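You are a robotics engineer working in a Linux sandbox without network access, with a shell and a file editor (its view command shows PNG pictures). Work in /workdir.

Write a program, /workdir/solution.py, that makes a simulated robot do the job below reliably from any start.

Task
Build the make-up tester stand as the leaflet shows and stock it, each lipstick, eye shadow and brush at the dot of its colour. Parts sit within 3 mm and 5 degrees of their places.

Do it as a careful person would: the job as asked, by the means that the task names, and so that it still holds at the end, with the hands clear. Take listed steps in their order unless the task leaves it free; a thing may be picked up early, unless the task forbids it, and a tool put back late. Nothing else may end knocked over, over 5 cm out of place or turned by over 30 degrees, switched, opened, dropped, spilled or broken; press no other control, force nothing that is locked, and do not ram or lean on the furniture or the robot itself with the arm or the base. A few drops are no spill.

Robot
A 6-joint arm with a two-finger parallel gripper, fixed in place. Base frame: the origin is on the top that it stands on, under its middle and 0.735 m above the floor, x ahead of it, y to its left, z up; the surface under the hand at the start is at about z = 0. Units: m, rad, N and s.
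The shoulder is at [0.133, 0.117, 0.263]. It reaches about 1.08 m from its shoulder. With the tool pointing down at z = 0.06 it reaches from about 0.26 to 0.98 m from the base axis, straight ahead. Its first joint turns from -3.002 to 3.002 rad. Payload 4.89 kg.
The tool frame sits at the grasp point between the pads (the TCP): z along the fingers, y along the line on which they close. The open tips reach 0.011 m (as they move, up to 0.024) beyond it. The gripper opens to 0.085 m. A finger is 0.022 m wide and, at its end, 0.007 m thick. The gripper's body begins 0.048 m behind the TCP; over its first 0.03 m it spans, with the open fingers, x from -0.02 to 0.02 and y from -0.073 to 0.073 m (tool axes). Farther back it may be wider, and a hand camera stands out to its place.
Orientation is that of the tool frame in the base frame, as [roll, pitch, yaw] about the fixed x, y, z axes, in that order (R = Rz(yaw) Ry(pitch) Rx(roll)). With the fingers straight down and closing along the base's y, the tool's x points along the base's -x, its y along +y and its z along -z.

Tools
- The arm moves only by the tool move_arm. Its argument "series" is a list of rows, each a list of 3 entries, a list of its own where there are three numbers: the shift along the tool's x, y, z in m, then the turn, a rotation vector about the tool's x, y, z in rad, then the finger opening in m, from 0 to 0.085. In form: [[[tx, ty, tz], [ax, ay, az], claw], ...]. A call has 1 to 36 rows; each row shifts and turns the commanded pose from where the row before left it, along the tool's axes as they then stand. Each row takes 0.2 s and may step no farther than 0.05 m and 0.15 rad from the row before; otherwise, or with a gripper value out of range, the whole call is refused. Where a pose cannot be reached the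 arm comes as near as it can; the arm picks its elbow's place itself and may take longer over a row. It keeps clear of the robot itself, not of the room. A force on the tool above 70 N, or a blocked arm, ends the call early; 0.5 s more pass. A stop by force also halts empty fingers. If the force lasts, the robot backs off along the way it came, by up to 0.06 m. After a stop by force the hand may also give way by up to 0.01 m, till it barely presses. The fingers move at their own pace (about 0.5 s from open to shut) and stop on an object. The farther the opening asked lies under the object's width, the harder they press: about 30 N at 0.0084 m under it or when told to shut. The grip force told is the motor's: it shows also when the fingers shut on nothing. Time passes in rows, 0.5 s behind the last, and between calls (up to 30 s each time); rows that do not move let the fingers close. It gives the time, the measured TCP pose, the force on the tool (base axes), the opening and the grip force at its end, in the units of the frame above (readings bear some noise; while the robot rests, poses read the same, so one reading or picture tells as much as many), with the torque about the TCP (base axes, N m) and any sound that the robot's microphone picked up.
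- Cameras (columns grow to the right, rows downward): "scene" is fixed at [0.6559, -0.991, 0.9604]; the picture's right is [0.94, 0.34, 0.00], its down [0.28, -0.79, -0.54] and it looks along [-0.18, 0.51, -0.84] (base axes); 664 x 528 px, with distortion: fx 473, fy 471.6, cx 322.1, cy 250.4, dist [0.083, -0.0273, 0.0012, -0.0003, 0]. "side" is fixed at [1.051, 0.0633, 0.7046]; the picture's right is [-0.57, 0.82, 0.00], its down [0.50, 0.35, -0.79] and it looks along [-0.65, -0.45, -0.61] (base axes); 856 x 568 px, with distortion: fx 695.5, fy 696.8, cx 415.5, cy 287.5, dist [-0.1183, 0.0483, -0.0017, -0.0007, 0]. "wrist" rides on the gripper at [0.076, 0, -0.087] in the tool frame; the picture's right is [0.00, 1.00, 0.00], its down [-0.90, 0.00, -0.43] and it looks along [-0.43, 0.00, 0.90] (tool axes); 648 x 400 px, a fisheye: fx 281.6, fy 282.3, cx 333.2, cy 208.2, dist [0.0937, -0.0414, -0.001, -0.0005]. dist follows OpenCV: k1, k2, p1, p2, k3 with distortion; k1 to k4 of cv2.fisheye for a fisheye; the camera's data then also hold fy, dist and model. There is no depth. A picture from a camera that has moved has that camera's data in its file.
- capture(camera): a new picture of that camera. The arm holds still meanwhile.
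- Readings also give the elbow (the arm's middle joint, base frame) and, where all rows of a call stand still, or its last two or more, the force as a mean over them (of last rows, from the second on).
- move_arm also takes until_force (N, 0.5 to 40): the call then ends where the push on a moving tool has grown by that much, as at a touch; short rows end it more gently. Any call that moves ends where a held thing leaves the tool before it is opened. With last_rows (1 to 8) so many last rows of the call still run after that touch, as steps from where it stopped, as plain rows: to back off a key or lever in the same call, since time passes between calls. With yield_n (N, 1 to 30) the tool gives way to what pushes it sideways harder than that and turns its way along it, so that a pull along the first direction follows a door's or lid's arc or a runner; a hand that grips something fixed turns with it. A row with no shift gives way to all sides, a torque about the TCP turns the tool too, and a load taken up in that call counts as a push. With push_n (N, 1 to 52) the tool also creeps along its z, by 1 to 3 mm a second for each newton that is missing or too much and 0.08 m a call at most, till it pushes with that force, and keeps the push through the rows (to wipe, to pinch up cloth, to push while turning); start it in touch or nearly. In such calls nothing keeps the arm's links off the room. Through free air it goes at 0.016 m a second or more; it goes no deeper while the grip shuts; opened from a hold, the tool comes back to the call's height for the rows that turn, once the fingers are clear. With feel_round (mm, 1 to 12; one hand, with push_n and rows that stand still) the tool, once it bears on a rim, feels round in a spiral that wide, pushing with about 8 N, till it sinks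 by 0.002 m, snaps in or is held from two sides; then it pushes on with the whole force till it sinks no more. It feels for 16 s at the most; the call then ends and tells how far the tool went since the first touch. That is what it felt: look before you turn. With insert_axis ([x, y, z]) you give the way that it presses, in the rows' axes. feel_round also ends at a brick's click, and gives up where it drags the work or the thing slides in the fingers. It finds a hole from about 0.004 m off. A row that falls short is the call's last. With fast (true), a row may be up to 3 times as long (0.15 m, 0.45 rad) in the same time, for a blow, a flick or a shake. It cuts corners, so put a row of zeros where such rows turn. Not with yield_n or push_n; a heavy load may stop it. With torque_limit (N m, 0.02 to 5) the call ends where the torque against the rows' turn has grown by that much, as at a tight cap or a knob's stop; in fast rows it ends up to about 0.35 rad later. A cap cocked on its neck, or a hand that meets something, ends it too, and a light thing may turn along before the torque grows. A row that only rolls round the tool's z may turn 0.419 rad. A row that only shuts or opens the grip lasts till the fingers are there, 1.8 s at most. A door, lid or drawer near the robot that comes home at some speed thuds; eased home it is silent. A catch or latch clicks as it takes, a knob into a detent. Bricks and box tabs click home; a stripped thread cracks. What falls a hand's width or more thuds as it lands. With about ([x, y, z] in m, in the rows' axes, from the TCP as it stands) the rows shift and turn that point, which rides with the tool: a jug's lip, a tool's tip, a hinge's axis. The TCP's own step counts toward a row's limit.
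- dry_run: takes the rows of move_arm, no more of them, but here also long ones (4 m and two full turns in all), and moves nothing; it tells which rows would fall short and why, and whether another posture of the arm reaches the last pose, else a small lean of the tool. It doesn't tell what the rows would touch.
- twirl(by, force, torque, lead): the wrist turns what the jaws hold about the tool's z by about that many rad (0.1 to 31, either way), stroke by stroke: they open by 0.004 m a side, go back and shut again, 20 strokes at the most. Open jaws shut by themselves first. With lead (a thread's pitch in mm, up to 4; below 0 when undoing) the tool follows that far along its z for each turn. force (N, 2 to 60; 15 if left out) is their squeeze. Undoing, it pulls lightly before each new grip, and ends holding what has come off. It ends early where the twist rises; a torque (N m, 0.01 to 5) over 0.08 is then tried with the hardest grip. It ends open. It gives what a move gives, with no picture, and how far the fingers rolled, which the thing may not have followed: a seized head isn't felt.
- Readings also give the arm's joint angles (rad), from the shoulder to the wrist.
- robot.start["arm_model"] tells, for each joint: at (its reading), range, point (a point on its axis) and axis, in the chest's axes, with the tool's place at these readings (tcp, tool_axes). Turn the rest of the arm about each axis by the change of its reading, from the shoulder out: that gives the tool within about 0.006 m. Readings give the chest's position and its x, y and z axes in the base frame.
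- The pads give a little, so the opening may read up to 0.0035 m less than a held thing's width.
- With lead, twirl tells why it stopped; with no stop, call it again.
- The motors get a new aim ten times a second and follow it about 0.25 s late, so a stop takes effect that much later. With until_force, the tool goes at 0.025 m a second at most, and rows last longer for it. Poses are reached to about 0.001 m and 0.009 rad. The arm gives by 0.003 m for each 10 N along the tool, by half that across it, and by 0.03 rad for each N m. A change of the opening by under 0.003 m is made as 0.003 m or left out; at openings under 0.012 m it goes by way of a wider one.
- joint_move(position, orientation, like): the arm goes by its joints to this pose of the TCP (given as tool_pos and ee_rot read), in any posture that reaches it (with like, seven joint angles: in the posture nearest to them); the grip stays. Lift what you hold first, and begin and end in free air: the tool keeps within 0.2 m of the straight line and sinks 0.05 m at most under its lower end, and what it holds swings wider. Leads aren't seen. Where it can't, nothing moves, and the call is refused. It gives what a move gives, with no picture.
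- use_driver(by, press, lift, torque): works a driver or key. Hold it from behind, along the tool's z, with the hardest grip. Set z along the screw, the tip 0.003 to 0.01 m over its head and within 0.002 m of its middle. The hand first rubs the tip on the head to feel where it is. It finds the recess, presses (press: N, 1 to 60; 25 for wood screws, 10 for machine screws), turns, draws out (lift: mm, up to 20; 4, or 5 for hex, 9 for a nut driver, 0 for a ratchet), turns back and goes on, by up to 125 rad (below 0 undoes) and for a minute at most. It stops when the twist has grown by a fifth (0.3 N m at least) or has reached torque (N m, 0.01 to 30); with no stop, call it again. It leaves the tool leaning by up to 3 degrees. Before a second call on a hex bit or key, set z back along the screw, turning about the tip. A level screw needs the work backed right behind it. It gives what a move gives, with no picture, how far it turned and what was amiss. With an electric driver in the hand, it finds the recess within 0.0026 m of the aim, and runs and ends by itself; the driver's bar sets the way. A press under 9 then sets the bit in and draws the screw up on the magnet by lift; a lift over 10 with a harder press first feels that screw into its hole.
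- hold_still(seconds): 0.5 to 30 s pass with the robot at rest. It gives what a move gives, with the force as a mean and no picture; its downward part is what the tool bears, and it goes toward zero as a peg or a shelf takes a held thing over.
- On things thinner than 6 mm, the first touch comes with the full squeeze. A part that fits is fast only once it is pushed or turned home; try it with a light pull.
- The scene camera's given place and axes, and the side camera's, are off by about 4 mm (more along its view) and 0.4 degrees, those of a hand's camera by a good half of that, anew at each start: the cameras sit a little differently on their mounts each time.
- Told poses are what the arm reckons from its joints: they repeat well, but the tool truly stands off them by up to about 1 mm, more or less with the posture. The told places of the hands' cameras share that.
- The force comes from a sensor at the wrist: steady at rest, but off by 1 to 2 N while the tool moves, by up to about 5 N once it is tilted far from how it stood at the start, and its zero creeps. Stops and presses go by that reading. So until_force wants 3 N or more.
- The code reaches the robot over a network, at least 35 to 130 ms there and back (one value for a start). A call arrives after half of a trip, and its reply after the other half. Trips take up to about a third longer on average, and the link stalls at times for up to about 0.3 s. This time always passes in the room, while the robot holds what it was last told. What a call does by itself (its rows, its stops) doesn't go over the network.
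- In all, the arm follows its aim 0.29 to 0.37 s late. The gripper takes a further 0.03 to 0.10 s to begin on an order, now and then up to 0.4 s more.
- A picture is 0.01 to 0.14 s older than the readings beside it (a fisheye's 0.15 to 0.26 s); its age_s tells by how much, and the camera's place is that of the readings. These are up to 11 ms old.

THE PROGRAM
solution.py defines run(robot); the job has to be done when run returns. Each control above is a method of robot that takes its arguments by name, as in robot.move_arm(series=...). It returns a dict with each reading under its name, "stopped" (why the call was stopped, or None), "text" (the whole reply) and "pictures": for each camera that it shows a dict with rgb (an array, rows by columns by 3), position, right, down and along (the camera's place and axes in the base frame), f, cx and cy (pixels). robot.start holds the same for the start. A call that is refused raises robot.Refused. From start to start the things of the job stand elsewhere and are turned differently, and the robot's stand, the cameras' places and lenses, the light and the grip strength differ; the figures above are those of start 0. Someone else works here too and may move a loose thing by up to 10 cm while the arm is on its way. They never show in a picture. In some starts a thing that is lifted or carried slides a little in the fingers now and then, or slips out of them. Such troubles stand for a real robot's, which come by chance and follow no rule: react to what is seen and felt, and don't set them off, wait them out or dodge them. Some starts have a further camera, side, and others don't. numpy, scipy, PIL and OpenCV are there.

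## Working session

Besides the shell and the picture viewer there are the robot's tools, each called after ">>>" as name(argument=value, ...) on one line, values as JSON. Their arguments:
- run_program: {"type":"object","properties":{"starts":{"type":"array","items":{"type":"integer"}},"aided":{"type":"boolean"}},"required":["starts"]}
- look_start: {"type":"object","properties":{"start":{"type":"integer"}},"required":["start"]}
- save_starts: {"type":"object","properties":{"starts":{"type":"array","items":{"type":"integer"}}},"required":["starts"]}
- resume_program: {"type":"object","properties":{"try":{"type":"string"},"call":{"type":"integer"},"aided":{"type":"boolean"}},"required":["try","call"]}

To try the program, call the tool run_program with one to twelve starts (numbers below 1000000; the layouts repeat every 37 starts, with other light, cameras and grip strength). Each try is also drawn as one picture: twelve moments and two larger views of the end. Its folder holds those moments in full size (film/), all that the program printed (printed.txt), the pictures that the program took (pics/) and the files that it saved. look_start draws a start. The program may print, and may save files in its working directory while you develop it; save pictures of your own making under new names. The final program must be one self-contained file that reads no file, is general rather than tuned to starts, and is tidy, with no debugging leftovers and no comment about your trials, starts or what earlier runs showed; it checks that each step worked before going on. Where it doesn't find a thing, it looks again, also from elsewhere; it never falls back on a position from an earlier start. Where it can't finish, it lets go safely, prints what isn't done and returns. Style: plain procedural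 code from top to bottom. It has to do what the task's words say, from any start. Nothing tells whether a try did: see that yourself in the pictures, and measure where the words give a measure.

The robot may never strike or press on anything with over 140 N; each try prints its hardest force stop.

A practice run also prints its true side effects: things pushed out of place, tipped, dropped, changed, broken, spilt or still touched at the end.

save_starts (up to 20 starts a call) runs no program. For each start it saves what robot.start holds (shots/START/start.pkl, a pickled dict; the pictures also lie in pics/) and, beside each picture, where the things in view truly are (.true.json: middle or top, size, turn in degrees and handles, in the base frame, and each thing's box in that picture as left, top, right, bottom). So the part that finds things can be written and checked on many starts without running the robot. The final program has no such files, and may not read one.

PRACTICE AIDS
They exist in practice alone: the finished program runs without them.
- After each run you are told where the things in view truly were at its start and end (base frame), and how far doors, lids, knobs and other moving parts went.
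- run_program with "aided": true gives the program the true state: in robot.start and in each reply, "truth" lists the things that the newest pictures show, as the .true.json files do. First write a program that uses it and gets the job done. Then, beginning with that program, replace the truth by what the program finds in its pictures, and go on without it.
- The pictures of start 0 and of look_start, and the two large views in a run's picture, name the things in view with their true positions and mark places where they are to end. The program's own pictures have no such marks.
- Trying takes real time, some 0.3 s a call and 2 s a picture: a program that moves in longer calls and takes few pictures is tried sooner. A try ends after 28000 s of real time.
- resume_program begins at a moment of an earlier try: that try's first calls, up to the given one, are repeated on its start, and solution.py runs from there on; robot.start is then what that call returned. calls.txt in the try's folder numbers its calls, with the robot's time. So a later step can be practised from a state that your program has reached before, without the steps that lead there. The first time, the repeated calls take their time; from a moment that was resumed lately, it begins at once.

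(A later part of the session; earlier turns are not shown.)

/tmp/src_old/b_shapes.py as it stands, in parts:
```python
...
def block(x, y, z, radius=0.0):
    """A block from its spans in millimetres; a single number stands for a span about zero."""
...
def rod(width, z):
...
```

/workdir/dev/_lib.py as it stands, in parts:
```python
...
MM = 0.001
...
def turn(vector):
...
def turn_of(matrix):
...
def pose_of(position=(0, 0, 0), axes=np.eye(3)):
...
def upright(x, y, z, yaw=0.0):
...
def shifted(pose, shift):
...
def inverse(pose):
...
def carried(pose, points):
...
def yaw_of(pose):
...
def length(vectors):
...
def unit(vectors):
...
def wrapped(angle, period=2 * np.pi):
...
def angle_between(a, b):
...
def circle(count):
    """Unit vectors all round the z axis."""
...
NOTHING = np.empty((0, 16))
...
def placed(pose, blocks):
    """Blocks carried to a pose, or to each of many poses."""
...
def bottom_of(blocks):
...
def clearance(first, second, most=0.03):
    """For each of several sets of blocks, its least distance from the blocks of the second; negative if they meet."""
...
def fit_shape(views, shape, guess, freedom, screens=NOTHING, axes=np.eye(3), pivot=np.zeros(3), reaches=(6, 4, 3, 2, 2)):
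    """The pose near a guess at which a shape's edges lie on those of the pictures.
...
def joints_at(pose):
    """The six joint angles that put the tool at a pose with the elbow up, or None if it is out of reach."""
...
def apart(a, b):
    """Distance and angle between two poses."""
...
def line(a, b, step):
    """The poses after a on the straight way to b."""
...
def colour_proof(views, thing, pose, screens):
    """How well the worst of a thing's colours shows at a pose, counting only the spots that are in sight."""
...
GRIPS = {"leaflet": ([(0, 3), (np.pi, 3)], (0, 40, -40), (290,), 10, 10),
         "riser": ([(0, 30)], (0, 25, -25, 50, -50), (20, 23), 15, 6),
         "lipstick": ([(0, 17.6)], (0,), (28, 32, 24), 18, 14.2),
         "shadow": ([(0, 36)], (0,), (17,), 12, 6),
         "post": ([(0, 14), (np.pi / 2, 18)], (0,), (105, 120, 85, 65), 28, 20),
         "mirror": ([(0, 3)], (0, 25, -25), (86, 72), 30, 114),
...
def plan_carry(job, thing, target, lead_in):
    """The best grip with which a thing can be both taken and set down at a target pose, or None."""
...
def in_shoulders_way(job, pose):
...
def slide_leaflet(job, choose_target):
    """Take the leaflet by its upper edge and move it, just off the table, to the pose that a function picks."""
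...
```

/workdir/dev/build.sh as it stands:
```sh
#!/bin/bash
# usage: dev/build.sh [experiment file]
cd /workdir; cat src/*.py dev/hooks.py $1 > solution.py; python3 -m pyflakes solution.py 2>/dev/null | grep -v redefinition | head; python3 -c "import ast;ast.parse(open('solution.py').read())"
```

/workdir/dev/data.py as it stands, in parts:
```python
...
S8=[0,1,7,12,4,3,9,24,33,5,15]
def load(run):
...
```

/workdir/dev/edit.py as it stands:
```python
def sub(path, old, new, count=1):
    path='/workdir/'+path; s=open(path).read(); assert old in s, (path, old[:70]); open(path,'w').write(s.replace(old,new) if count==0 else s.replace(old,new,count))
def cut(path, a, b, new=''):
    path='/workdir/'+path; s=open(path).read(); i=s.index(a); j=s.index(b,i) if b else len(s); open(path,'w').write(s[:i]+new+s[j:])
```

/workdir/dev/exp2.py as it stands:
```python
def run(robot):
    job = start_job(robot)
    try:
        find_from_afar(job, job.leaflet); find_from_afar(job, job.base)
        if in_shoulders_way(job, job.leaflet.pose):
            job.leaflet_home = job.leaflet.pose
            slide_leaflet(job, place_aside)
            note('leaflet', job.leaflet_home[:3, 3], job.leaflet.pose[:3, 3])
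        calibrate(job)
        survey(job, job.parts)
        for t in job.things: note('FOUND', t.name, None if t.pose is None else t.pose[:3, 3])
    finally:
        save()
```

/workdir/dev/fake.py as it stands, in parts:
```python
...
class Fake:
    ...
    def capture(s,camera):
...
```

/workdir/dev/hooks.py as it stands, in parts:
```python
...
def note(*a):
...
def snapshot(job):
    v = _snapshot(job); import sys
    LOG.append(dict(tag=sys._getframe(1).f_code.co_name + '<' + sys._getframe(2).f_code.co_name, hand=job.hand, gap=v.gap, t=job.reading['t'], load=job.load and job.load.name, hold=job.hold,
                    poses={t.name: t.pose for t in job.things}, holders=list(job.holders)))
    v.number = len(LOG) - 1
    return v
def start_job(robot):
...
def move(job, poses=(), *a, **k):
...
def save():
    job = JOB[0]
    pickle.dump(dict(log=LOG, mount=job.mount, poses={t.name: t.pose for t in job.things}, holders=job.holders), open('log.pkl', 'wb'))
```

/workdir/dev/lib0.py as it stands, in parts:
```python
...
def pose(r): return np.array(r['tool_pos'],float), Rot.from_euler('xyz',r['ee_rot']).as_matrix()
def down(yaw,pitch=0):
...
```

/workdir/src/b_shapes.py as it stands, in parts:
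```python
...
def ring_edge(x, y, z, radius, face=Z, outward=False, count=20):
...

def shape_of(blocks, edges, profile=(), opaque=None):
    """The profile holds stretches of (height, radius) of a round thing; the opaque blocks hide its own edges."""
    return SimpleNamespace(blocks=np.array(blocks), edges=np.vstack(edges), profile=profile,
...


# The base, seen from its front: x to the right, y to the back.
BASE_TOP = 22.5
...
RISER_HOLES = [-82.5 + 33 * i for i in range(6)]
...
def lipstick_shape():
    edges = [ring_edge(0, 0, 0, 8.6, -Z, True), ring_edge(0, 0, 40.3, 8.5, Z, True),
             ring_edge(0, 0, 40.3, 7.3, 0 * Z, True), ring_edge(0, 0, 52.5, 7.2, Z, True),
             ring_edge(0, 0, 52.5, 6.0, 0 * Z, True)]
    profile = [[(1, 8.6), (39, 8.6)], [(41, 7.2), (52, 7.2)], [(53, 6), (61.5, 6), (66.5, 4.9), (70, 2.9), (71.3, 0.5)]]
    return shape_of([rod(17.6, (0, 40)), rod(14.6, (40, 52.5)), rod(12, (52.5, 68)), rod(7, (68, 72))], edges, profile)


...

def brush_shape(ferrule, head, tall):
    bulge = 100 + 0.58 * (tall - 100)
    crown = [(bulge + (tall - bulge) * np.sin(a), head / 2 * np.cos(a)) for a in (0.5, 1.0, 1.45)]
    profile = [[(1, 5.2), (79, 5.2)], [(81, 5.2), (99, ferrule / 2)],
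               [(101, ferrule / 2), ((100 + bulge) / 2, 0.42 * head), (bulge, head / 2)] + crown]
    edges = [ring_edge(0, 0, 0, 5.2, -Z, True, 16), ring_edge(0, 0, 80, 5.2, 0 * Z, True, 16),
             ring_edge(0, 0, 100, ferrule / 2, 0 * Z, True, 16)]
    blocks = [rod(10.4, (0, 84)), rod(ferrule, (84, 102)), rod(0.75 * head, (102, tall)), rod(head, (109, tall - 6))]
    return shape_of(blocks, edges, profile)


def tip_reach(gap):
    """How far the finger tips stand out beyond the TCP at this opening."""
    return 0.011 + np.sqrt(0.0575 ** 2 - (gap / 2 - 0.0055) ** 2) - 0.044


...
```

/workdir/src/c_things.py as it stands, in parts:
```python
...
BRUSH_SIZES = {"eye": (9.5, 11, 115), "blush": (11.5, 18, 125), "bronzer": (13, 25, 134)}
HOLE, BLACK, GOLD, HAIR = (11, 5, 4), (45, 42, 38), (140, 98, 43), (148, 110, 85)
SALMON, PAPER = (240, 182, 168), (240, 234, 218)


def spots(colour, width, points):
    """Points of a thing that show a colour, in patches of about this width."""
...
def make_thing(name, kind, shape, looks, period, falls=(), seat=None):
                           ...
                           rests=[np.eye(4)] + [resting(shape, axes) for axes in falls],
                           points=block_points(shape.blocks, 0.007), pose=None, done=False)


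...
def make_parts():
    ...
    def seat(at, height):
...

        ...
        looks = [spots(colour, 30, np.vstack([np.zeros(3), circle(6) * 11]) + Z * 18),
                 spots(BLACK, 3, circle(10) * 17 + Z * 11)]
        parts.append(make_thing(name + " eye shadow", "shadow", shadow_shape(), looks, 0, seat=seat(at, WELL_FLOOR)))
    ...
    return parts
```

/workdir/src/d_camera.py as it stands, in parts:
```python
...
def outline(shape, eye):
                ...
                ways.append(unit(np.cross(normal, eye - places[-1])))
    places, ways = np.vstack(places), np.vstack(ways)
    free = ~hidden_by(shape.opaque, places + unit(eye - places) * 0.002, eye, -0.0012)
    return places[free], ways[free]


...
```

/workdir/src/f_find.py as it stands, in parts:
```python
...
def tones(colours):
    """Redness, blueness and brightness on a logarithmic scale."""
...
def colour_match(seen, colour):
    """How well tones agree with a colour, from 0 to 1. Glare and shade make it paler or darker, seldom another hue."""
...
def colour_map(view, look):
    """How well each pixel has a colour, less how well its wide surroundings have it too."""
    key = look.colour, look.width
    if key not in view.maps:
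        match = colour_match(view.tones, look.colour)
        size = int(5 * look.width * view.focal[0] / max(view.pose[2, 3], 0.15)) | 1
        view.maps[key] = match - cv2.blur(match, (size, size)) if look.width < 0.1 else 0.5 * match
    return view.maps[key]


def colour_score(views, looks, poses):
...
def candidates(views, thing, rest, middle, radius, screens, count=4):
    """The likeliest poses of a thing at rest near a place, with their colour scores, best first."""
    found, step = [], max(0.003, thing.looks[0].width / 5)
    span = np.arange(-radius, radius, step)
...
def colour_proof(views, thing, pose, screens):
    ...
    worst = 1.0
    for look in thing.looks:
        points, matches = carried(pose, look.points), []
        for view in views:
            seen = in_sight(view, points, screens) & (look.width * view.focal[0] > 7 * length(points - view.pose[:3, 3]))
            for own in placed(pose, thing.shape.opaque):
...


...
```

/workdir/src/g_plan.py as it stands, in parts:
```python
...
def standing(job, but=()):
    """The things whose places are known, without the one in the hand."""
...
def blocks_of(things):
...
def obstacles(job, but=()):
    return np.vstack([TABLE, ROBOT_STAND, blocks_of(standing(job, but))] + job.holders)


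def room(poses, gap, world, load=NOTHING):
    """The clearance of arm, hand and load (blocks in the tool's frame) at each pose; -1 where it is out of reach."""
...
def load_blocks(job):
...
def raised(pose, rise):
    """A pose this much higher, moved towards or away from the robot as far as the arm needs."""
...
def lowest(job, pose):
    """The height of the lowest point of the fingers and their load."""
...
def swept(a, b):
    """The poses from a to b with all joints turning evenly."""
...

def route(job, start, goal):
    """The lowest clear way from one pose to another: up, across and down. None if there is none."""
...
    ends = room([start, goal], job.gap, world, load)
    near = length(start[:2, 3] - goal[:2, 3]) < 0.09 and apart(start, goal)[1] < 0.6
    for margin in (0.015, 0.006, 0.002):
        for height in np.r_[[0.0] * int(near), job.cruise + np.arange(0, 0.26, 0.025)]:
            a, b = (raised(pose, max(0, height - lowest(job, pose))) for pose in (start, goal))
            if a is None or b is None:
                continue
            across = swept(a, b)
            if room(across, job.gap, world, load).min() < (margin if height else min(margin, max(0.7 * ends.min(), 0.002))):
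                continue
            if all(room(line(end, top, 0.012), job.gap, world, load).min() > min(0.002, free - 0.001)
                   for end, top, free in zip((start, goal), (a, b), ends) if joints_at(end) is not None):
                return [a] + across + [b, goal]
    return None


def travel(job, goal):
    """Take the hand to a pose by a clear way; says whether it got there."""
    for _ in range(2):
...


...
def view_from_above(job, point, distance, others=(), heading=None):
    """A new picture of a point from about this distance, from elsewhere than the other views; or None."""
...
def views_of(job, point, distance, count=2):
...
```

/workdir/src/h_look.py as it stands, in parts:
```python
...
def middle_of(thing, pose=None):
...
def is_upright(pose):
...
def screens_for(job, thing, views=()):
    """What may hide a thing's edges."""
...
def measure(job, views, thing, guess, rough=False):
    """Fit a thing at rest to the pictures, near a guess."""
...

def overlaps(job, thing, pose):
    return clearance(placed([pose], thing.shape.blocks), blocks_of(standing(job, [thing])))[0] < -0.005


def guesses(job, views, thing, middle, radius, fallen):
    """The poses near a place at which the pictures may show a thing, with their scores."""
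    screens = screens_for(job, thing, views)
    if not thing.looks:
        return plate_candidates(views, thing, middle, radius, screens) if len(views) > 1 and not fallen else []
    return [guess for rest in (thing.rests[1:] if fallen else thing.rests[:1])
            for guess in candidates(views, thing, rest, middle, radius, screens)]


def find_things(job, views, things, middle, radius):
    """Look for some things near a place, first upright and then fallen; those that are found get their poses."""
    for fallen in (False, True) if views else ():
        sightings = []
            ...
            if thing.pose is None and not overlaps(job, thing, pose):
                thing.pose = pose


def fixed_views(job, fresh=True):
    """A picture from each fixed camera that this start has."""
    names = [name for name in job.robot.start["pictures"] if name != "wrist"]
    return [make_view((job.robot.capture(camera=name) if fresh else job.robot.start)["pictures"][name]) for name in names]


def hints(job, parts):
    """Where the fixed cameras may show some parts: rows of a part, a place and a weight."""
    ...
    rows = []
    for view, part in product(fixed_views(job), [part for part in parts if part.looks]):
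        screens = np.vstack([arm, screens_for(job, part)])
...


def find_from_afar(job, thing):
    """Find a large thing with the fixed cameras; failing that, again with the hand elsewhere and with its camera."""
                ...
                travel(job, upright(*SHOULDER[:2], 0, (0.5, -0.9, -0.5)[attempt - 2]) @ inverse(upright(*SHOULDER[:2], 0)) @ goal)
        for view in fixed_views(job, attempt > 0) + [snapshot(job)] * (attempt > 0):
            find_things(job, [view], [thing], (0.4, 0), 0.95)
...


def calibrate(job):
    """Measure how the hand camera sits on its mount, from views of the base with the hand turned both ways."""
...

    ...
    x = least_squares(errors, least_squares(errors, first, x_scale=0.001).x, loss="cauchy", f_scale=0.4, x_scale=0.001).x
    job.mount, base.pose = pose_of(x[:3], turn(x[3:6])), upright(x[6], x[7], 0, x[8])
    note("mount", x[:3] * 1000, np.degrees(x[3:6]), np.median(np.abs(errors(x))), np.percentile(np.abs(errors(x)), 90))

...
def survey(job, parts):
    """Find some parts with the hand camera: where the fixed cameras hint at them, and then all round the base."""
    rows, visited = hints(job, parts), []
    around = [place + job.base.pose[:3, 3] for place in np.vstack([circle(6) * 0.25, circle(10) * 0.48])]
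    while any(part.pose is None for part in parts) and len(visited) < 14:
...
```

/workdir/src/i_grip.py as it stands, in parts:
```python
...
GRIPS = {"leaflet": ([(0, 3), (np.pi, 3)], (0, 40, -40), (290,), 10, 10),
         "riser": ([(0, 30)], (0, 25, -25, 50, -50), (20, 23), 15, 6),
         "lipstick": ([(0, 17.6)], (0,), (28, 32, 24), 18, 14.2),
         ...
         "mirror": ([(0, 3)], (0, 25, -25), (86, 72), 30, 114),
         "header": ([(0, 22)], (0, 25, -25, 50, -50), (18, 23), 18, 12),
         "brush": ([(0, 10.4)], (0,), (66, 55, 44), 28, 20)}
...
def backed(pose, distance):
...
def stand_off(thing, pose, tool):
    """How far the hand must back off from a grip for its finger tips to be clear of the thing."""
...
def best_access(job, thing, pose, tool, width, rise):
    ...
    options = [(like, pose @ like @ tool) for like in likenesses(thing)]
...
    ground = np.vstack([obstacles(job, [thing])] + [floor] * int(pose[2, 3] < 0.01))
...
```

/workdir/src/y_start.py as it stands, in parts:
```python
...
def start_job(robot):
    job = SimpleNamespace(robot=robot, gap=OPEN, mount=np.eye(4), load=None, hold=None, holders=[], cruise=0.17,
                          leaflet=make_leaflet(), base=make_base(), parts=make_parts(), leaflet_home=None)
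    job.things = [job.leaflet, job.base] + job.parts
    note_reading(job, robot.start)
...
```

View /workdir/v/a.png

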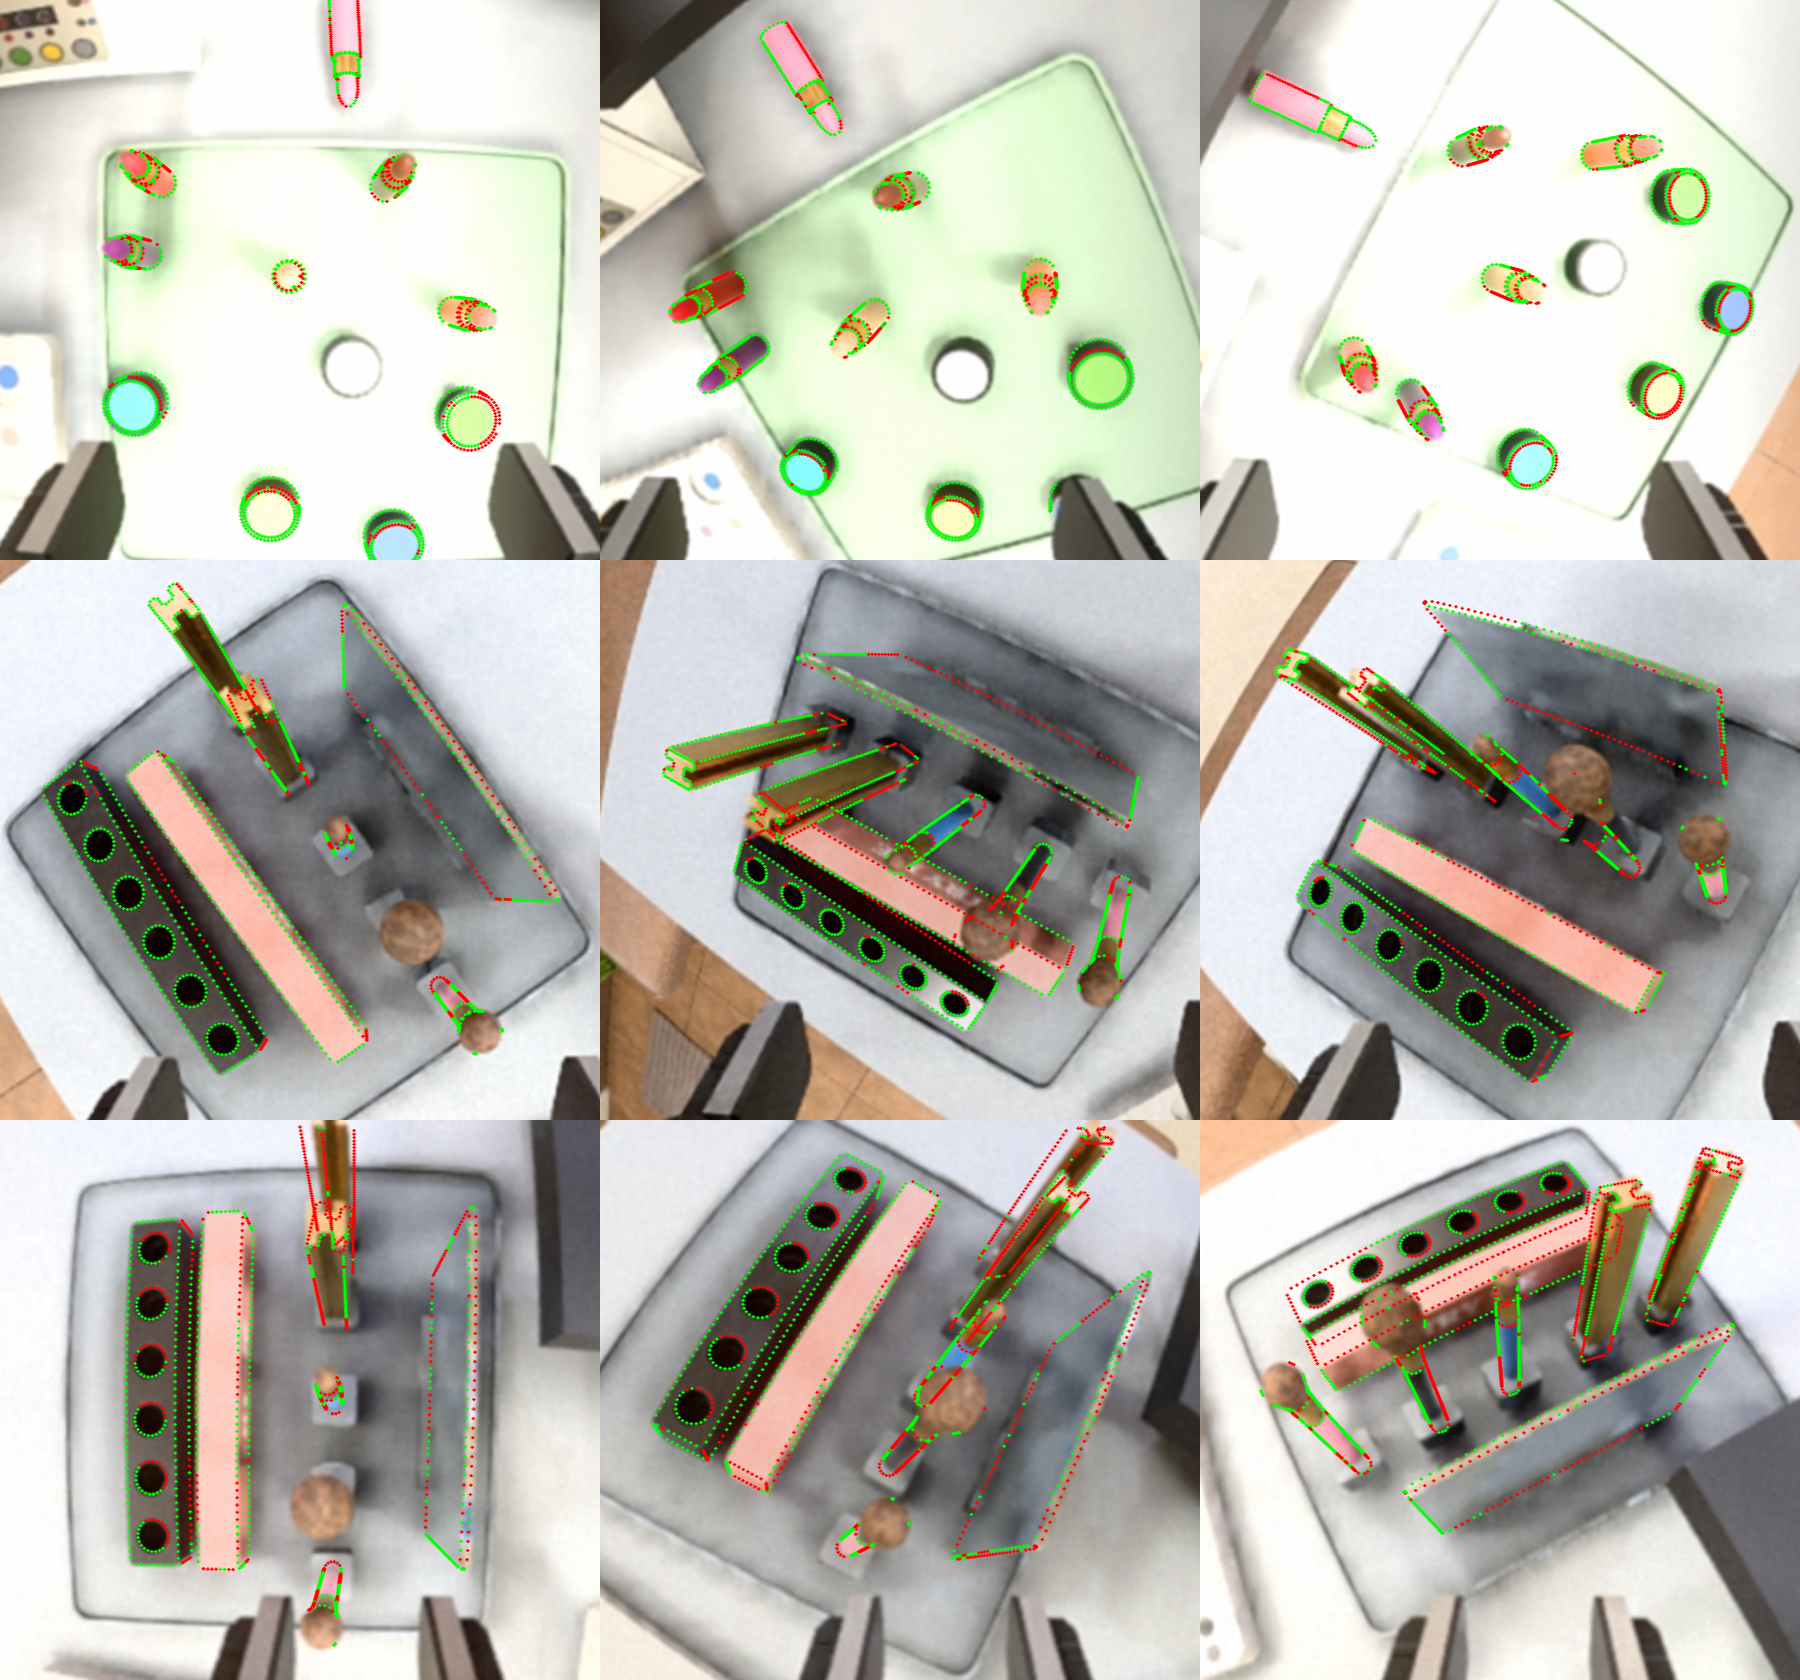

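```bash
cd /workdir/dev; python3 - <<'EOF'
from edit import *
sub('src/f_find.py','''    """How well each pixel has a colour, less how well its wide surroundings have it too."""
    key = look.colour, look.width
    if key not in view.maps:
        match = colour_match(view.tones, look.colour)
        size = int(5 * look.width * view.focal[0] / max(view.pose[2, 3], 0.15)) | 1
        view.maps[key] = match - cv2.blur(match, (size, size)) if look.width < 0.1 else 0.5 * match
''','''    """How well each pixel has a colour, less how well its wide surroundings have it too."""
    key, size = (look.colour, look.width), (int(5 * look.width * view.focal[0] / max(view.pose[2, 3], 0.15)) | 1,) * 2
    if key not in view.maps and look.colour is DARK_LINE:
        light = view.tones[..., 2]
        view.maps[key] = np.clip((cv2.blur(light, size) - cv2.erode(light, np.ones((3, 3)))) / 0.3, 0, 1)
    elif key not in view.maps:
        match = colour_match(view.tones, look.colour)
        view.maps[key] = match - cv2.blur(match, size) if look.width < 0.1 else 0.5 * match
''')
sub('src/f_find.py','max(0.003, thing.looks[0].width / 5)','max(0.003, thing.looks[0].width / (5 if thing.period else 8))')
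sub('src/f_find.py','''    for look in thing.looks:
        points, matches''','''    for look in [look for look in thing.looks if look.colour is not DARK_LINE]:
        points, matches''')
sub('src/f_find.py',''' & (look.width * view.focal[0] > 7 * length(points - view.pose[:3, 3]))''','')
sub('src/c_things.py','spots(BLACK, 3, circle(10) * 17 + Z * 11)','spots(DARK_LINE, 4, circle(12) * 16.7 + Z * 16)')
sub('src/c_things.py','HOLE, BLACK, GOLD, HAIR = (11, 5, 4), (45, 42, 38), ','HOLE, GOLD, HAIR = (11, 5, 4), ')
sub('src/c_things.py','''SALMON, PAPER = (240, 182, 168), (240, 234, 218)
''','''SALMON, PAPER = (240, 182, 168), (240, 234, 218)
DARK_LINE = None
''')
cut('src/b_shapes.py','def shape_of','# The base, seen','''def shape_of(blocks, edges, profile=(), balls=(), opaque=None):
    """A round thing's profile holds stretches of (height, radius), its balls are (height, radius, half length).

    The opaque blocks hide the shape's own edges.
    """
    return SimpleNamespace(blocks=np.array(blocks), edges=np.vstack(edges), profile=profile, balls=np.array(balls) * MM,
                           opaque=np.array(blocks if opaque is None else opaque))


''')
cut('src/b_shapes.py','def brush_shape','def tip_reach','''def brush_shape(ferrule, head, tall):
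    half = (tall - 97) / 2
    edges = [ring_edge(0, 0, 0, 5.2, -Z, True, 16), ring_edge(0, 0, 80, 5.2, 0 * Z, True, 16)]
    stem = [rod(10.4, (0, 84)), rod(ferrule, (84, 102))]
    return shape_of(stem + [rod(0.75 * head, (102, tall)), rod(head, (107, tall - 6))], edges,
                    [[(1, 5.2), (79, 5.2)], [(81, 5.2), (99, ferrule / 2)]], [(tall - half, head / 2, half)],
                    stem + [rod(0.8 * head, (tall - 1.6 * half, tall - 0.4 * half))])


''')
sub('src/b_shapes.py','''[(53, 6), (61.5, 6), (66.5, 4.9), (70, 2.9), (71.3, 0.5)]]
    return shape_of([rod(17.6, (0, 40)), rod(14.6, (40, 52.5)), rod(12, (52.5, 68)), rod(7, (68, 72))], edges, profile)''','''[(53, 6), (61, 6)]]
    case = [rod(17.6, (0, 40)), rod(14.6, (40, 52.5))]
    return shape_of(case + [rod(12, (52.5, 68)), rod(7, (68, 72))], edges, profile, [(61.5, 6, 9.9)],
                    case + [rod(12, (52.5, 65))])''')
sub('src/d_camera.py','''    places, ways = np.vstack(places), np.vstack(ways)
''','''    for height, radius, half in shape.balls:
        stretch = np.array([radius, radius, half])
        towards = (eye - Z * height) / stretch
        first = unit(np.cross(towards, (0.01, 0.001, 1)))
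        axes, near = np.array([first, np.cross(unit(towards), first), Z]), 1 / (towards @ towards)
        ring = circle(28) @ axes * np.sqrt(max(0, 1 - near)) + towards * near
        places.append(ring[ring[:, 2] > -0.3] * stretch + Z * height)
        ways.append(unit(np.cross(towards, ring[ring[:, 2] > -0.3]) * stretch))
    places, ways = np.vstack(places), np.vstack(ways)
''')
sub('src/h_look.py','''def fixed_views(job, fresh=True):''','''def fixed_views(job):''')
sub('src/h_look.py','''(job.robot.capture(camera=name) if fresh else job.robot.start)["pictures"][name]''','''job.robot.capture(camera=name)["pictures"][name]''')
sub('src/h_look.py','fixed_views(job, attempt > 0)','fixed_views(job)')
EOF
OMP_NUM_THREADS=1 python3 t8.py; cat > t11.py <<'EOF'
from data import *
import multiprocessing as mp
rows,POS=pickle.load(open('/tmp/t8.pkl','rb'))
def one(s):
    job,D,V=load(f'008_start{s}'); out=[]
    for t in job.things: t.pose=POS[s][t.name]
    for t in job.parts:
        if t.kind in('post','brush'): job.holders.append(placed(upright(*t.pose[:2,3],0,yaw_of(job.parts[14].pose)),[block(27,27,(0,25))]))
    for t in job.parts:
        if t.pose is None: continue
        t0=time.time(); target=job.base.pose@t.seat
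        plan=plan_carry(job,t,target,GRIPS[t.kind][4]*MM)
        if plan is None: out.append(f'{t.name}:NONE({time.time()-t0:.0f}s)')
        else:
            tilt=np.degrees(angle_between(plan.tool[:3,2],-Z))
            if plan.cost>1.0: out.append(f'{t.name}:{plan.cost:.1f}/{tilt:.0f}d({time.time()-t0:.0f}s)')
        t.pose=target; t.done=True
    print(s,out,flush=True)
mp.Pool(2).map(one,S8,1)
EOF
OMP_NUM_THREADS=1 python3 t11.py
```

```text
1 7 ['pink lipstick:2.1F', 'mirror:3.0', 'blush brush:2.1'] z [3, 5, 4, 4, 2, 3, 4, 4]
0 8 ['right post:2.7'] z [3, 5, 3, 4, 2, 4, 5, 5]
7 7 ['blush brush:2.1'] z [2, 4, 2, 4, 3, 3, 4, 5]
12 8 [] z [4, 1, -1, 4, 3, 3, 6, 5]
4 7 ['right post:2.1'] z [4, 4, 2, 4, 4, 4, 6, 5]
3 8 ['eye brush:2.2'] z [4, 4, 4, 2, 2, 4, 5, 5]
9 7 ['right post:2.8'] z [2, 4, 5, 2, 3, 4, 5, 4]
24 7 ['brown lipstick:39.4', 'right post:3.1'] z [4, 5, 3, 1, 4, 3, 4, 4]
33 8 ['mirror:2.4'] z [3, 4, 4, 2, 3, 4, 6, 4]
5 7 ['mirror:2.1'] z [2, 3, 4, 3, 3, 3, 4, 5]
15 8 ['riser:2.6', 'brown lipstick:2.3', 'green eye shadow:2.3', 'left post:2.1', 'right post:3.9'] z [3, 5, 0, 3, 3, 4, 5, 5]
riser 10 true score/proof/share/count min [0.6  0.67 0.59 0.59] med [0.73 0.82 0.74 0.7 ]
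   false top [[1.0, 0.6, 0.77, 0.66, 0.65], [1.0, 0.67, 0.84, 0.6, 0.47], [1.0, 0.62, 0.76, 0.66, 0.66]]
lipstick 64 true score/proof/share/count min [0.36 0.35 0.5  0.42] med [0.6  0.77 0.65 0.65]
   false top [[1.0, 0.62, 0.8, 0.59, 0.19], [1.0, 0.53, 0.63, 0.73, 0.46], [1.0, 0.53, 0.57, 0.69, 0.69]]
shadow 55 true score/proof/share/count min [0.55 0.66 0.63 0.41] med [0.74 0.91 0.76 0.73]
   false top [[1.0, 0.54, 0.39, 0.76, 0.57], [1.0, 0.6, 0.33, 0.87, 0.87], [1.0, 0.49, 0.36, 0.69, 0.69]]
post 42 true score/proof/share/count min [0.28 0.31 0.33 0.33] med [0.45 0.52 0.62 0.63]
   false top [[1.0, 0.37, 0.4, 0.43, 0.36], [1.0, 0.37, 0.4, 0.43, 0.36], [1.0, 0.24, 0.28, 0.4, 0.4]]
mirror 31 true score/proof/share/count min [0.84 1.   0.43 0.43] med [0.92 1.   0.54 0.54]
   false top [[1.0, 0.87, 1.0, 0.51, 0.52], [1.0, 0.91, 1.0, 0.38, 0.38], [1.0, 0.88, 1.0, 0.36, 0.36]]
header 27 true score/proof/share/count min [0.28 0.33 0.25 0.25] med [0.48 0.72 0.61 0.59]
brush 33 true score/proof/share/count min [0.29 0.33 0.5  0.5 ] med [0.45 0.63 0.59 0.59]
   false top [[1.0, 0.21, 0.3, 0.33, 0.34], [1.0, 0.26, 0.21, 0.46, 0.46], [1.0, 0.31, 0.23, 0.38, 0.18]]
0 ['header:NONE(1s)', 'blush brush:1.3/45d(0s)', 'bronzer brush:1.5/45d(1s)']
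1 ['pink lipstick:3.6/60d(2s)', 'blush brush:1.3/30d(0s)', 'bronzer brush:1.4/30d(1s)']
7 ['blush brush:1.8/45d(1s)', 'bronzer brush:1.6/45d(1s)']
12 ['blush brush:1.2/45d(0s)', 'bronzer brush:1.4/45d(0s)']
3 ['mirror:1.0/30d(0s)', 'blush brush:1.2/45d(0s)', 'bronzer brush:1.3/45d(0s)']
4 ['header:1.2/0d(0s)', 'blush brush:1.2/45d(0s)', 'bronzer brush:1.2/45d(0s)']
9 ['mirror:1.4/15d(0s)', 'blush brush:1.3/30d(0s)', 'bronzer brush:1.8/30d(1s)']
33 ['mirror:1.8/15d(1s)', 'blush brush:1.2/45d(0s)', 'bronzer brush:1.2/45d(0s)']
24 ['brown lipstick:1.6/30d(2s)', 'mirror:2.4/15d(0s)', 'blush brush:2.9/45d(3s)', 'bronzer brush:3.3/75d(4s)']
5 ['header:1.6/15d(1s)', 'eye brush:2.3/60d(1s)', 'blush brush:2.9/45d(3s)', 'bronzer brush:1.5/45d(1s)']
15 ['riser:NONE(1s)', 'left post:1.4/45d(0s)', 'right post:NONE(1s)', 'mirror:1.6/30d(0s)', 'header:NONE(1s)', 'eye brush:NONE(1s)', 'blush brush:4.4/30d(1s)', 'bronzer brush:NONE(2s)']
```

```bash
cd /workdir/dev; cat > t12.py <<'EOF'
from data import *
rows,POS=pickle.load(open('/tmp/t8.pkl','rb'))
for s in S8:
    job,D,V=load(f'008_start{s}')
    for t in job.things: t.pose=POS[s][t.name]
    P={t.name:t for t in job.parts}
    e=P['eye brush'].pose; F=upright(*e[:2,3],0,np.arctan2(*(P['blush brush'].pose[:2,3]-e[:2,3])[::-1]))
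    def rel(t): q=inverse(F)@t.pose; return (q[:2,3]*1000).round().astype(int).tolist(), round(float(np.degrees(wrapped(yaw_of(q),np.pi))))
    gap=clearance(placed([P['riser'].pose],P['riser'].shape.blocks),placed(P['header'].pose,P['header'].shape.blocks),0.1)[0]
    print(s,'riser',rel(P['riser']),'header',rel(P['header']),'gap',round(gap*1000,1),'posts',rel(P['left post']),rel(P['right post']),'mirror',rel(P['mirror']))
EOF
python3 t12.py
```

```text
0 riser ([-1, -146], -1) header ([28, -55], -5) gap 59.5 posts ([-105, 0], -2) ([-56, -2], -8) mirror ([0, 60], 1)
1 riser ([-5, -125], 1) header ([-2, -49], 2) gap 48.7 posts ([-106, -4], 1) ([-56, -4], 3) mirror ([-3, 56], 1)
7 riser ([-4, -122], 0) header ([-4, -62], 1) gap 33.9 posts ([-104, 1], 0) ([-56, 1], -8) mirror ([-1, 60], 0)
12 riser ([-7, -122], -1) header ([-43, -65], -9) gap 16.8 posts ([-105, 1], 0) ([-55, 1], 0) mirror ([1, 58], -1)
4 riser ([-36, -113], -4) header ([-5, -62], 0) gap 19.8 posts ([-105, 0], 1) ([-53, 1], -12) mirror ([-2, 59], 0)
3 riser ([-27, -136], 9) header ([-3, -65], 1) gap 30.5 posts ([-55, -3], -1) ([-104, -5], 1) mirror ([-1, 58], 1)
9 riser ([-4, -123], 0) header ([-5, -63], 0) gap 32.9 posts ([-55, -1], -1) ([-104, -2], 7) mirror ([-1, 59], 1)
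24 riser ([-5, -122], 0) header ([-5, -63], 0) gap 32.8 posts ([-57, 1], -1) ([-108, 2], 40) mirror ([-1, 59], 1)
33 riser ([-1, -125], 1) header ([-2, -65], 1) gap 33.4 posts ([-54, -3], 3) ([-104, -4], 1) mirror ([0, 56], 1)
5 riser ([-4, -124], 0) header ([-5, -63], 0) gap 33.7 posts ([-56, 0], -1) ([-104, 0], -3) mirror ([-1, 57], 0)
15 riser ([-7, -103], 0) header ([-7, -62], 0) gap 13.3 posts ([-54, 2], -11) ([-109, -1], -44) mirror ([-1, 58], -1)
```

```bash
cd /workdir/dev; python3 - <<'EOF'
from edit import *
sub('src/c_things.py','pose=None, done=False)','pose=None, holder=NOTHING, done=False)')
sub('src/g_plan.py','+ job.holders)','+ [part.holder for part in job.parts])')
sub('src/y_start.py','holders=[], cruise=0.17,','cruise=0.17,')
sub('src/y_start.py','''    job.things =''','''    job.riser, job.posts = job.parts[0], [part for part in job.parts if part.kind == "post"]
    job.things =''')
sub('dev/hooks.py',', holders=list(job.holders))',', done=[t.name for t in job.parts if t.done], holders={t.name: t.holder for t in job.parts})')
sub('dev/hooks.py',', holders=job.holders)',')')
sub('src/b_shapes.py','def tip_reach','''HOLDERS = {"post": [block(28, 28, (-4, 21))], "brush": [rod(34, (-4, 21))], "mirror": [block(110, 20, (-4, 18))]}


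def tip_reach''')
sub('src/i_grip.py','(0, 25, -25, 50, -50), (20, 23), 15, 6)','(0, 25, -25, 50, -50), (20, 23, 25), 15, 6)')
sub('src/i_grip.py','(0, 25, -25, 50, -50), (18, 23), 18, 12)','(0, 20, -20, 40, -40, 58, -58, 75, -75), (20, 25), 18, 12)')
sub('src/i_grip.py','''    floor = placed(upright(*pose[:2, 3], carried(pose, thing.points)[:, 2].min()), [block(400, 400, (-20, 0))])''','''    floor = placed(upright(*pose[:2, 3], bottom_of(placed(pose, thing.shape.blocks))), [block(400, 400, (-20, 0))])''')
cut('src/g_plan.py','def route','def travel','''def route(job, start, goal):
    """The lowest clear way from one pose to another: up, across and down. None if there is none."""
    world, load = obstacles(job), load_blocks(job)
    ends = room([start, goal], job.gap, world, load)
    near = length(start[:2, 3] - goal[:2, 3]) < 0.09 and apart(start, goal)[1] < 0.6
    for margin in (0.015, 0.006, min(0.002, max(ends[0] - 0.001, -0.012))):
        for height in np.r_[[0.0] * int(near), job.cruise + np.arange(0, 0.26, 0.025)]:
            a, b = (raised(pose, max(0, height - lowest(job, pose))) for pose in (start, goal))
            if a is None or b is None:
                continue
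            across = swept(a, b)
            free = room(across, job.gap, world, load)
            if free.min() < (margin if height else min(margin, max(0.7 * ends.min(), 0.002))) or free[-1] < 0:
                continue
            if all(room(line(end, top, 0.012), job.gap, world, load).min() > min(0.002, free - 0.001)
                   for end, top, free in zip((start, goal), (a, b), ends) if joints_at(end) is not None):
                return [a] + across + [b, goal]
    return None


''')
cut('src/h_look.py','def overlaps','def guesses','''def overlaps(job, thing, pose):
    others = [other for other in standing(job, [thing]) if not (thing is job.base and other.done)]
    return clearance(placed([pose], thing.shape.blocks), blocks_of(others))[0] < -0.005


def settle(job, thing, pose):
    """Note where a thing is. The base takes along what is built on it; a tall part off the base has a holder."""
    if thing is job.base and thing.last is not None:
        for part in [part for part in job.parts if part.done]:
            part.pose = pose @ inverse(thing.last) @ part.pose
    if thing.kind in HOLDERS and is_upright(pose) and not thing.done:
        thing.holder = placed(pose, HOLDERS[thing.kind])
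    thing.pose = thing.last = pose


''')
sub('src/c_things.py','pose=None, holder','pose=None, last=None, holder')
sub('src/h_look.py','''                thing.pose = pose


def fixed_views''','''                settle(job, thing, pose)


def find_again(job, views, thing, radius):
    """Look for a thing near where it was; says whether it was found. If not, it keeps its former pose."""
    former, thing.pose = thing.pose, None
    find_things(job, views, [thing], middle_of(thing, former), radius)
    found = thing.pose is not None
    thing.pose = thing.pose if found else former
    return found


def confirm(job, views, thing):
    """Measure a thing where it should be; says whether the pictures show it there."""
    fit = measure(job, views, thing, thing.pose, rough=True)
    proof = colour_proof(views, thing, fit.pose, screens_for(job, thing, views))
    note("confirm", thing.name, (fit.pose - thing.pose)[:3, 3] * 1000, proof, fit.share, fit.support)
    if fit.share < 0.35 or fit.support < 0.08 or proof < 0.2:
        return False
    settle(job, thing, fit.pose)
    return True


def check_neighbours(job, views, place):
    """Look for those loose parts near a place whose colours no longer show where they were."""
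    for part in standing(job, [job.base, job.leaflet]):
        if not part.done and length(middle_of(part) - place) < 0.2:
            if colour_proof(views, part, part.pose, screens_for(job, part, views)) < 0.2:
                note("neighbour", part.name, find_again(job, views, part, 0.13))


def fixed_views''')
sub('src/h_look.py','''    job.mount, base.pose = pose_of(x[:3], turn(x[3:6])), upright(x[6], x[7], 0, x[8])
''','''    job.mount = pose_of(x[:3], turn(x[3:6]))
    settle(job, base, upright(x[6], x[7], 0, x[8]))
''')
sub('src/h_look.py','''    rows, visited = hints(job, parts), []
''','''    rows, visited = hints(job, parts) + [(part, middle_of(part, part.last) * (1, 1, 0), 2) for part in parts
                                         if part.last is not None], []
''')
open('/workdir/src/j_work.py','w').write('''

# ------------------------------------------------------------------ taking a part

def seat_of(job, part):
    """Where a part belongs, given how the things that are to hold it stand."""
    pose = job.base.pose @ part.seat
    if part.kind == "lipstick":
        holes = carried(job.riser.pose, np.outer(RISER_HOLES, X * MM))
        pose[:2, 3] = holes[length(holes - pose[:3, 3]).argmin(), :2]
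    if part.kind in ("mirror", "header"):
        left, right = (carried(post.pose, Z * 0.13) for post in job.posts)
        pose = upright(*(left + right)[:2] / 2, pose[2, 3], np.arctan2(right[1] - left[1], right[0] - left[0]))
    return pose


def depth_of(part):
    return GRIPS[part.kind][4] * MM


def holds(job, width):
    return job.reading["finger_gap"] > max(width - 0.0045, 0.0008) and job.reading["finger_gap"] < width + 0.0025


def side_view(job, pose, point):
    """A picture of a point with the hand turned as at a pose, but from another side than from there; or None."""
    ahead = length(point - carried(pose, job.camera[:3, 3]))
    world, load = obstacles(job), load_blocks(job)
    for back in (0.03, 0.06, 0.09, 0.13):
        places = [pose @ pose_of((x * (ahead + back), y * (ahead + back), -back))
                  for x, y in ((-0.5, 0), (-0.3, 0.4), (-0.3, -0.4), (0, 0.5), (0, -0.5))]
        for place, free in zip(places, room(places, job.gap, world, load)):
            if free > 0.012 and travel(job, place):
                return snapshot(job)
    return view_from_above(job, point, 0.26)


def come_near(job, part, target):
    """Bring the open hand to just before a part, and measure the part from there. Returns the plan, or None."""
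    plan = plan_carry(job, part, target, depth_of(part))
    if plan is None:
        return None
    job.gap = max(plan.opening, 0.05)
    start = backed(part.pose @ plan.tool, stand_off(part, np.eye(4), plan.tool))
    view = side_view(job, start, middle_of(part))
    if view is None or not confirm(job, [view], part):
        part.pose = None
        return None
    check_neighbours(job, [view], middle_of(part))
    plan = plan_carry(job, part, target, depth_of(part))
    if plan is None:
        return None
    job.gap = plan.opening
    if not travel(job, backed(part.pose @ plan.tool, stand_off(part, np.eye(4), plan.tool))):
        return None
    views = [view, snapshot(job)]
    if not confirm(job, views[1:], part) or not confirm(job, views, part):
        part.pose = None
        return None
    note("plan", part.name, plan.cost, np.degrees(angle_between(plan.tool[:3, 2], -Z)), plan.tool[:3, 3] * 1000, plan.opening, "at", part.pose[:3, 3] * 1000, part.pose[:2, 2])
    return plan


def take(job, part, plan):
    """Close in on a part, grip it and lift it clear; says whether it is in the hand."""
    grip, start = part.pose @ plan.tool, job.hand
    away = stand_off(part, np.eye(4), plan.tool)
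    move(job, [backed(grip, away)])
    stop = move(job, [backed(grip, 0.004)], until_force=5) or move(job, [grip], until_force=5)
    if not stop:
        move(job, gap=plan.width - 0.009, rest=4)
    note("grip", stop, (inverse(grip) @ job.hand)[:3, 3] * 1000, job.reading["finger_gap"], job.reading["grasp_force"], job.reading["wrist_force"])
    if stop or not holds(job, plan.width):
        move(job, gap=plan.opening, rest=3)
        move(job, [start], step=0.015)
        return False
    hold = inverse(job.hand) @ part.pose
    off_middle = carried(hold, carried(plan.tool, np.zeros(3)))[1]
    job.load, job.hold = part, shifted(hold, -Y * off_middle)
    rise = GRIPS[part.kind][3] * MM
    move(job, [shifted(job.hand, Z * rise)], step=0.008)
    note("lifted", job.reading["finger_gap"], job.reading["wrist_force"])
    return holds(job, plan.width)


# ------------------------------------------------------------------ setting a part in its place

def measure_hold(job, view, sure_height):
    """Measure how the part sits in the fingers; it may have slid down or turned between the pads."""
    part, across = job.load, job.hand[:3, 1]
    guess, pivot = job.hand @ job.hold, inverse(job.hold)[:3, 3]
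    axes = np.array([unit(np.cross(across, Z)), across, Z]).T
    kept = fit_shape([view], part.shape, guess, [0.001, 0.001, 0.0001, 0.004, 0.004, 0.004], axes=axes, pivot=pivot)
    slid = fit_shape([view], part.shape, guess, [0.001, 0.001, 0.0001 if sure_height else 0.008, 0.004, 0.08, 0.004],
                     axes=axes, pivot=pivot, reaches=(24, 16, 10, 6, 4, 3, 2, 2))
    fit = slid if slid.share > kept.share + 0.12 else kept
    for f in (kept, slid):
        note("hold", (f.pose - guess)[:3, 3] @ axes * 1000, np.degrees(turn_of(f.pose[:3, :3] @ guess[:3, :3].T) @ axes), f.share, f.support)
    job.hold = inverse(job.hand) @ fit.pose


def measure_hosts(job, views, part):
    """Measure the base and whatever else is to hold a part; says whether the base is where it was."""
    hosts = [job.base] + {"lipstick": [job.riser], "mirror": job.posts, "header": job.posts}.get(part.kind, [])
    for host in hosts:
        screens = screens_for(job, host, views)
        lean, shift = (0.02, 0.0005) if host.kind == "post" else (1e-4, 0.003)
        fit = fit_shape(views, host.shape, host.pose, [shift, shift, 1e-4, lean, lean, 0.015], screens,
                        reaches=(8, 5, 3, 2, 2))
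        note("host", host.name, (fit.pose - host.pose)[:3, 3] * 1000, np.degrees(turn_of(fit.pose[:3, :3] @ host.pose[:3, :3].T)), fit.share, fit.support)
        if fit.share > 0.35:
            settle(job, host, fit.pose)
        elif host is job.base and (fit.share > 0 or part.kind != "lipstick"):
            return False
    return True


def find_base(job):
    for distance in (0.36, 0.45):
        if find_again(job, views_of(job, job.base.pose[:3, 3], distance), job.base, 0.15):
            return
    job.base.pose = None
    find_from_afar(job, job.base)


def held_over(job, seat, height):
    """The hand's pose at which the part in it is this high over a seat."""
    return shifted(seat, Z * height) @ inverse(job.hold)


def height_over(job, seat):
    return (job.hand @ job.hold)[2, 3] - seat[2, 3]


def aim(job, part, plan):
    """Carry the part over its seat and measure both from there; returns the seat, or None."""
    for _ in range(3):
        above = held_over(job, seat_of(job, part) @ plan.spin, depth_of(part) + 0.014)
        views = []
        if part.kind in ("mirror", "header"):
            for side in (-1, 1):
                if travel(job, above @ pose_of((-0.09, side * 0.045, -0.05))):
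                    views.append(snapshot(job))
        if not travel(job, above) or not holds(job, plan.width):
            return None
        view = snapshot(job)
        measure_hold(job, view, False)
        if measure_hosts(job, views or [view], part):
            return seat_of(job, part) @ plan.spin
        find_base(job)
    return None


def insert(job, part, plan):
    """Lead the part into its seat; says whether it is down on the seat's floor."""
    depth = depth_of(part)
    seat = aim(job, part, plan)
    for attempt in range(5 if seat is not None else 0):
        for height in (0.008, 0.004)[attempt > 0:]:
            move(job, [held_over(job, seat, depth + height)])
        note("over", (inverse(seat) @ job.hand @ job.hold)[:3, 3] * 1000)
        stop = move(job, [held_over(job, seat, -0.005)], until_force=4)
        left = height_over(job, seat)
        note("touch", stop, (inverse(seat) @ job.hand @ job.hold)[:3, 3] * 1000, job.reading["wrist_force"], job.reading["ft_torque"])
        if left > depth - 0.0025 and attempt % 2:
            stop = move(job, rest=3, push_n=10, feel_round=3, insert_axis=(-Z @ job.hand[:3, :3]).tolist())
            note("felt", stop, (inverse(seat) @ job.hand @ job.hold)[:3, 3] * 1000)
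            left = height_over(job, seat)
        if 0.002 < left < depth - 0.0025:
            stop = move(job, [shifted(job.hand, -Z * (left + 0.006))], until_force=12)
            left = height_over(job, seat)
            note("pushed", stop, left * 1000, job.reading["wrist_force"])
        if not holds(job, plan.width):
            return False
        if left < 0.002:
            return True
        on_rim = left > depth - 0.0025
        job.hold = inverse(job.hand) @ shifted(job.hand @ job.hold, Z * (depth - left) * on_rim)
        move(job, [shifted(job.hand, Z * (depth + 0.007 - height_over(job, seat)))], step=0.008)
        view = snapshot(job)
        measure_hold(job, view, on_rim)
        if not measure_hosts(job, [view], part):
            seat = aim(job, part, plan)
            if seat is None:
                return False
        seat = seat_of(job, part) @ plan.spin
    return False


def let_go(job, opening):
    """Open the fingers a little and draw them back from the part."""
    part = job.load
    part.pose = job.hand @ job.hold
    away = stand_off(part, part.pose, job.hand)
    move(job, gap=opening, rest=4)
    job.load = None
    move(job, [backed(job.hand, away)], step=0.012)


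def put_in(job, part):
    """Do one step of the leaflet; says whether the part is seen in its place."""
    for _ in range(5):
        if part.pose is None:
            survey(job, [part])
        if part.pose is None:
            return False
        plan = come_near(job, part, seat_of(job, part))
        if plan is None or not take(job, part, plan):
            job.load = None
            continue
        if not insert(job, part, plan):
            return False
        let_go(job, plan.release)
        part.done = True
        part.pose[2, 3] = seat_of(job, part)[2, 3]
        ok = confirm(job, [snapshot(job)], part)
        note("PLACED", part.name, ok, (inverse(job.base.pose @ part.seat) @ part.pose)[:3, 3] * 1000, part.pose[:2, 2])
        return True
    return False
''')
open('/workdir/dev/exp3.py','w').write('''def run(robot):
    job = start_job(robot)
    try:
        find_from_afar(job, job.leaflet); find_from_afar(job, job.base)
        if in_shoulders_way(job, job.leaflet.pose):
            job.leaflet_home = job.leaflet.pose
            slide_leaflet(job, place_aside)
            note('leaflet', job.leaflet_home[:3, 3], job.leaflet.pose[:3, 3])
        calibrate(job)
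        survey(job, job.parts)
        job.cruise = 0.095
        for part in job.parts:
            note("=====", part.name)
            if not put_in(job, part):
                note("FAILED", part.name); break
        if job.leaflet_home is not None and job.load is None:
            slide_leaflet(job, place_back)
    finally:
        save()
''')
EOF
cd ..; dev/build.sh dev/exp3.py
```

```text
(no output)
```

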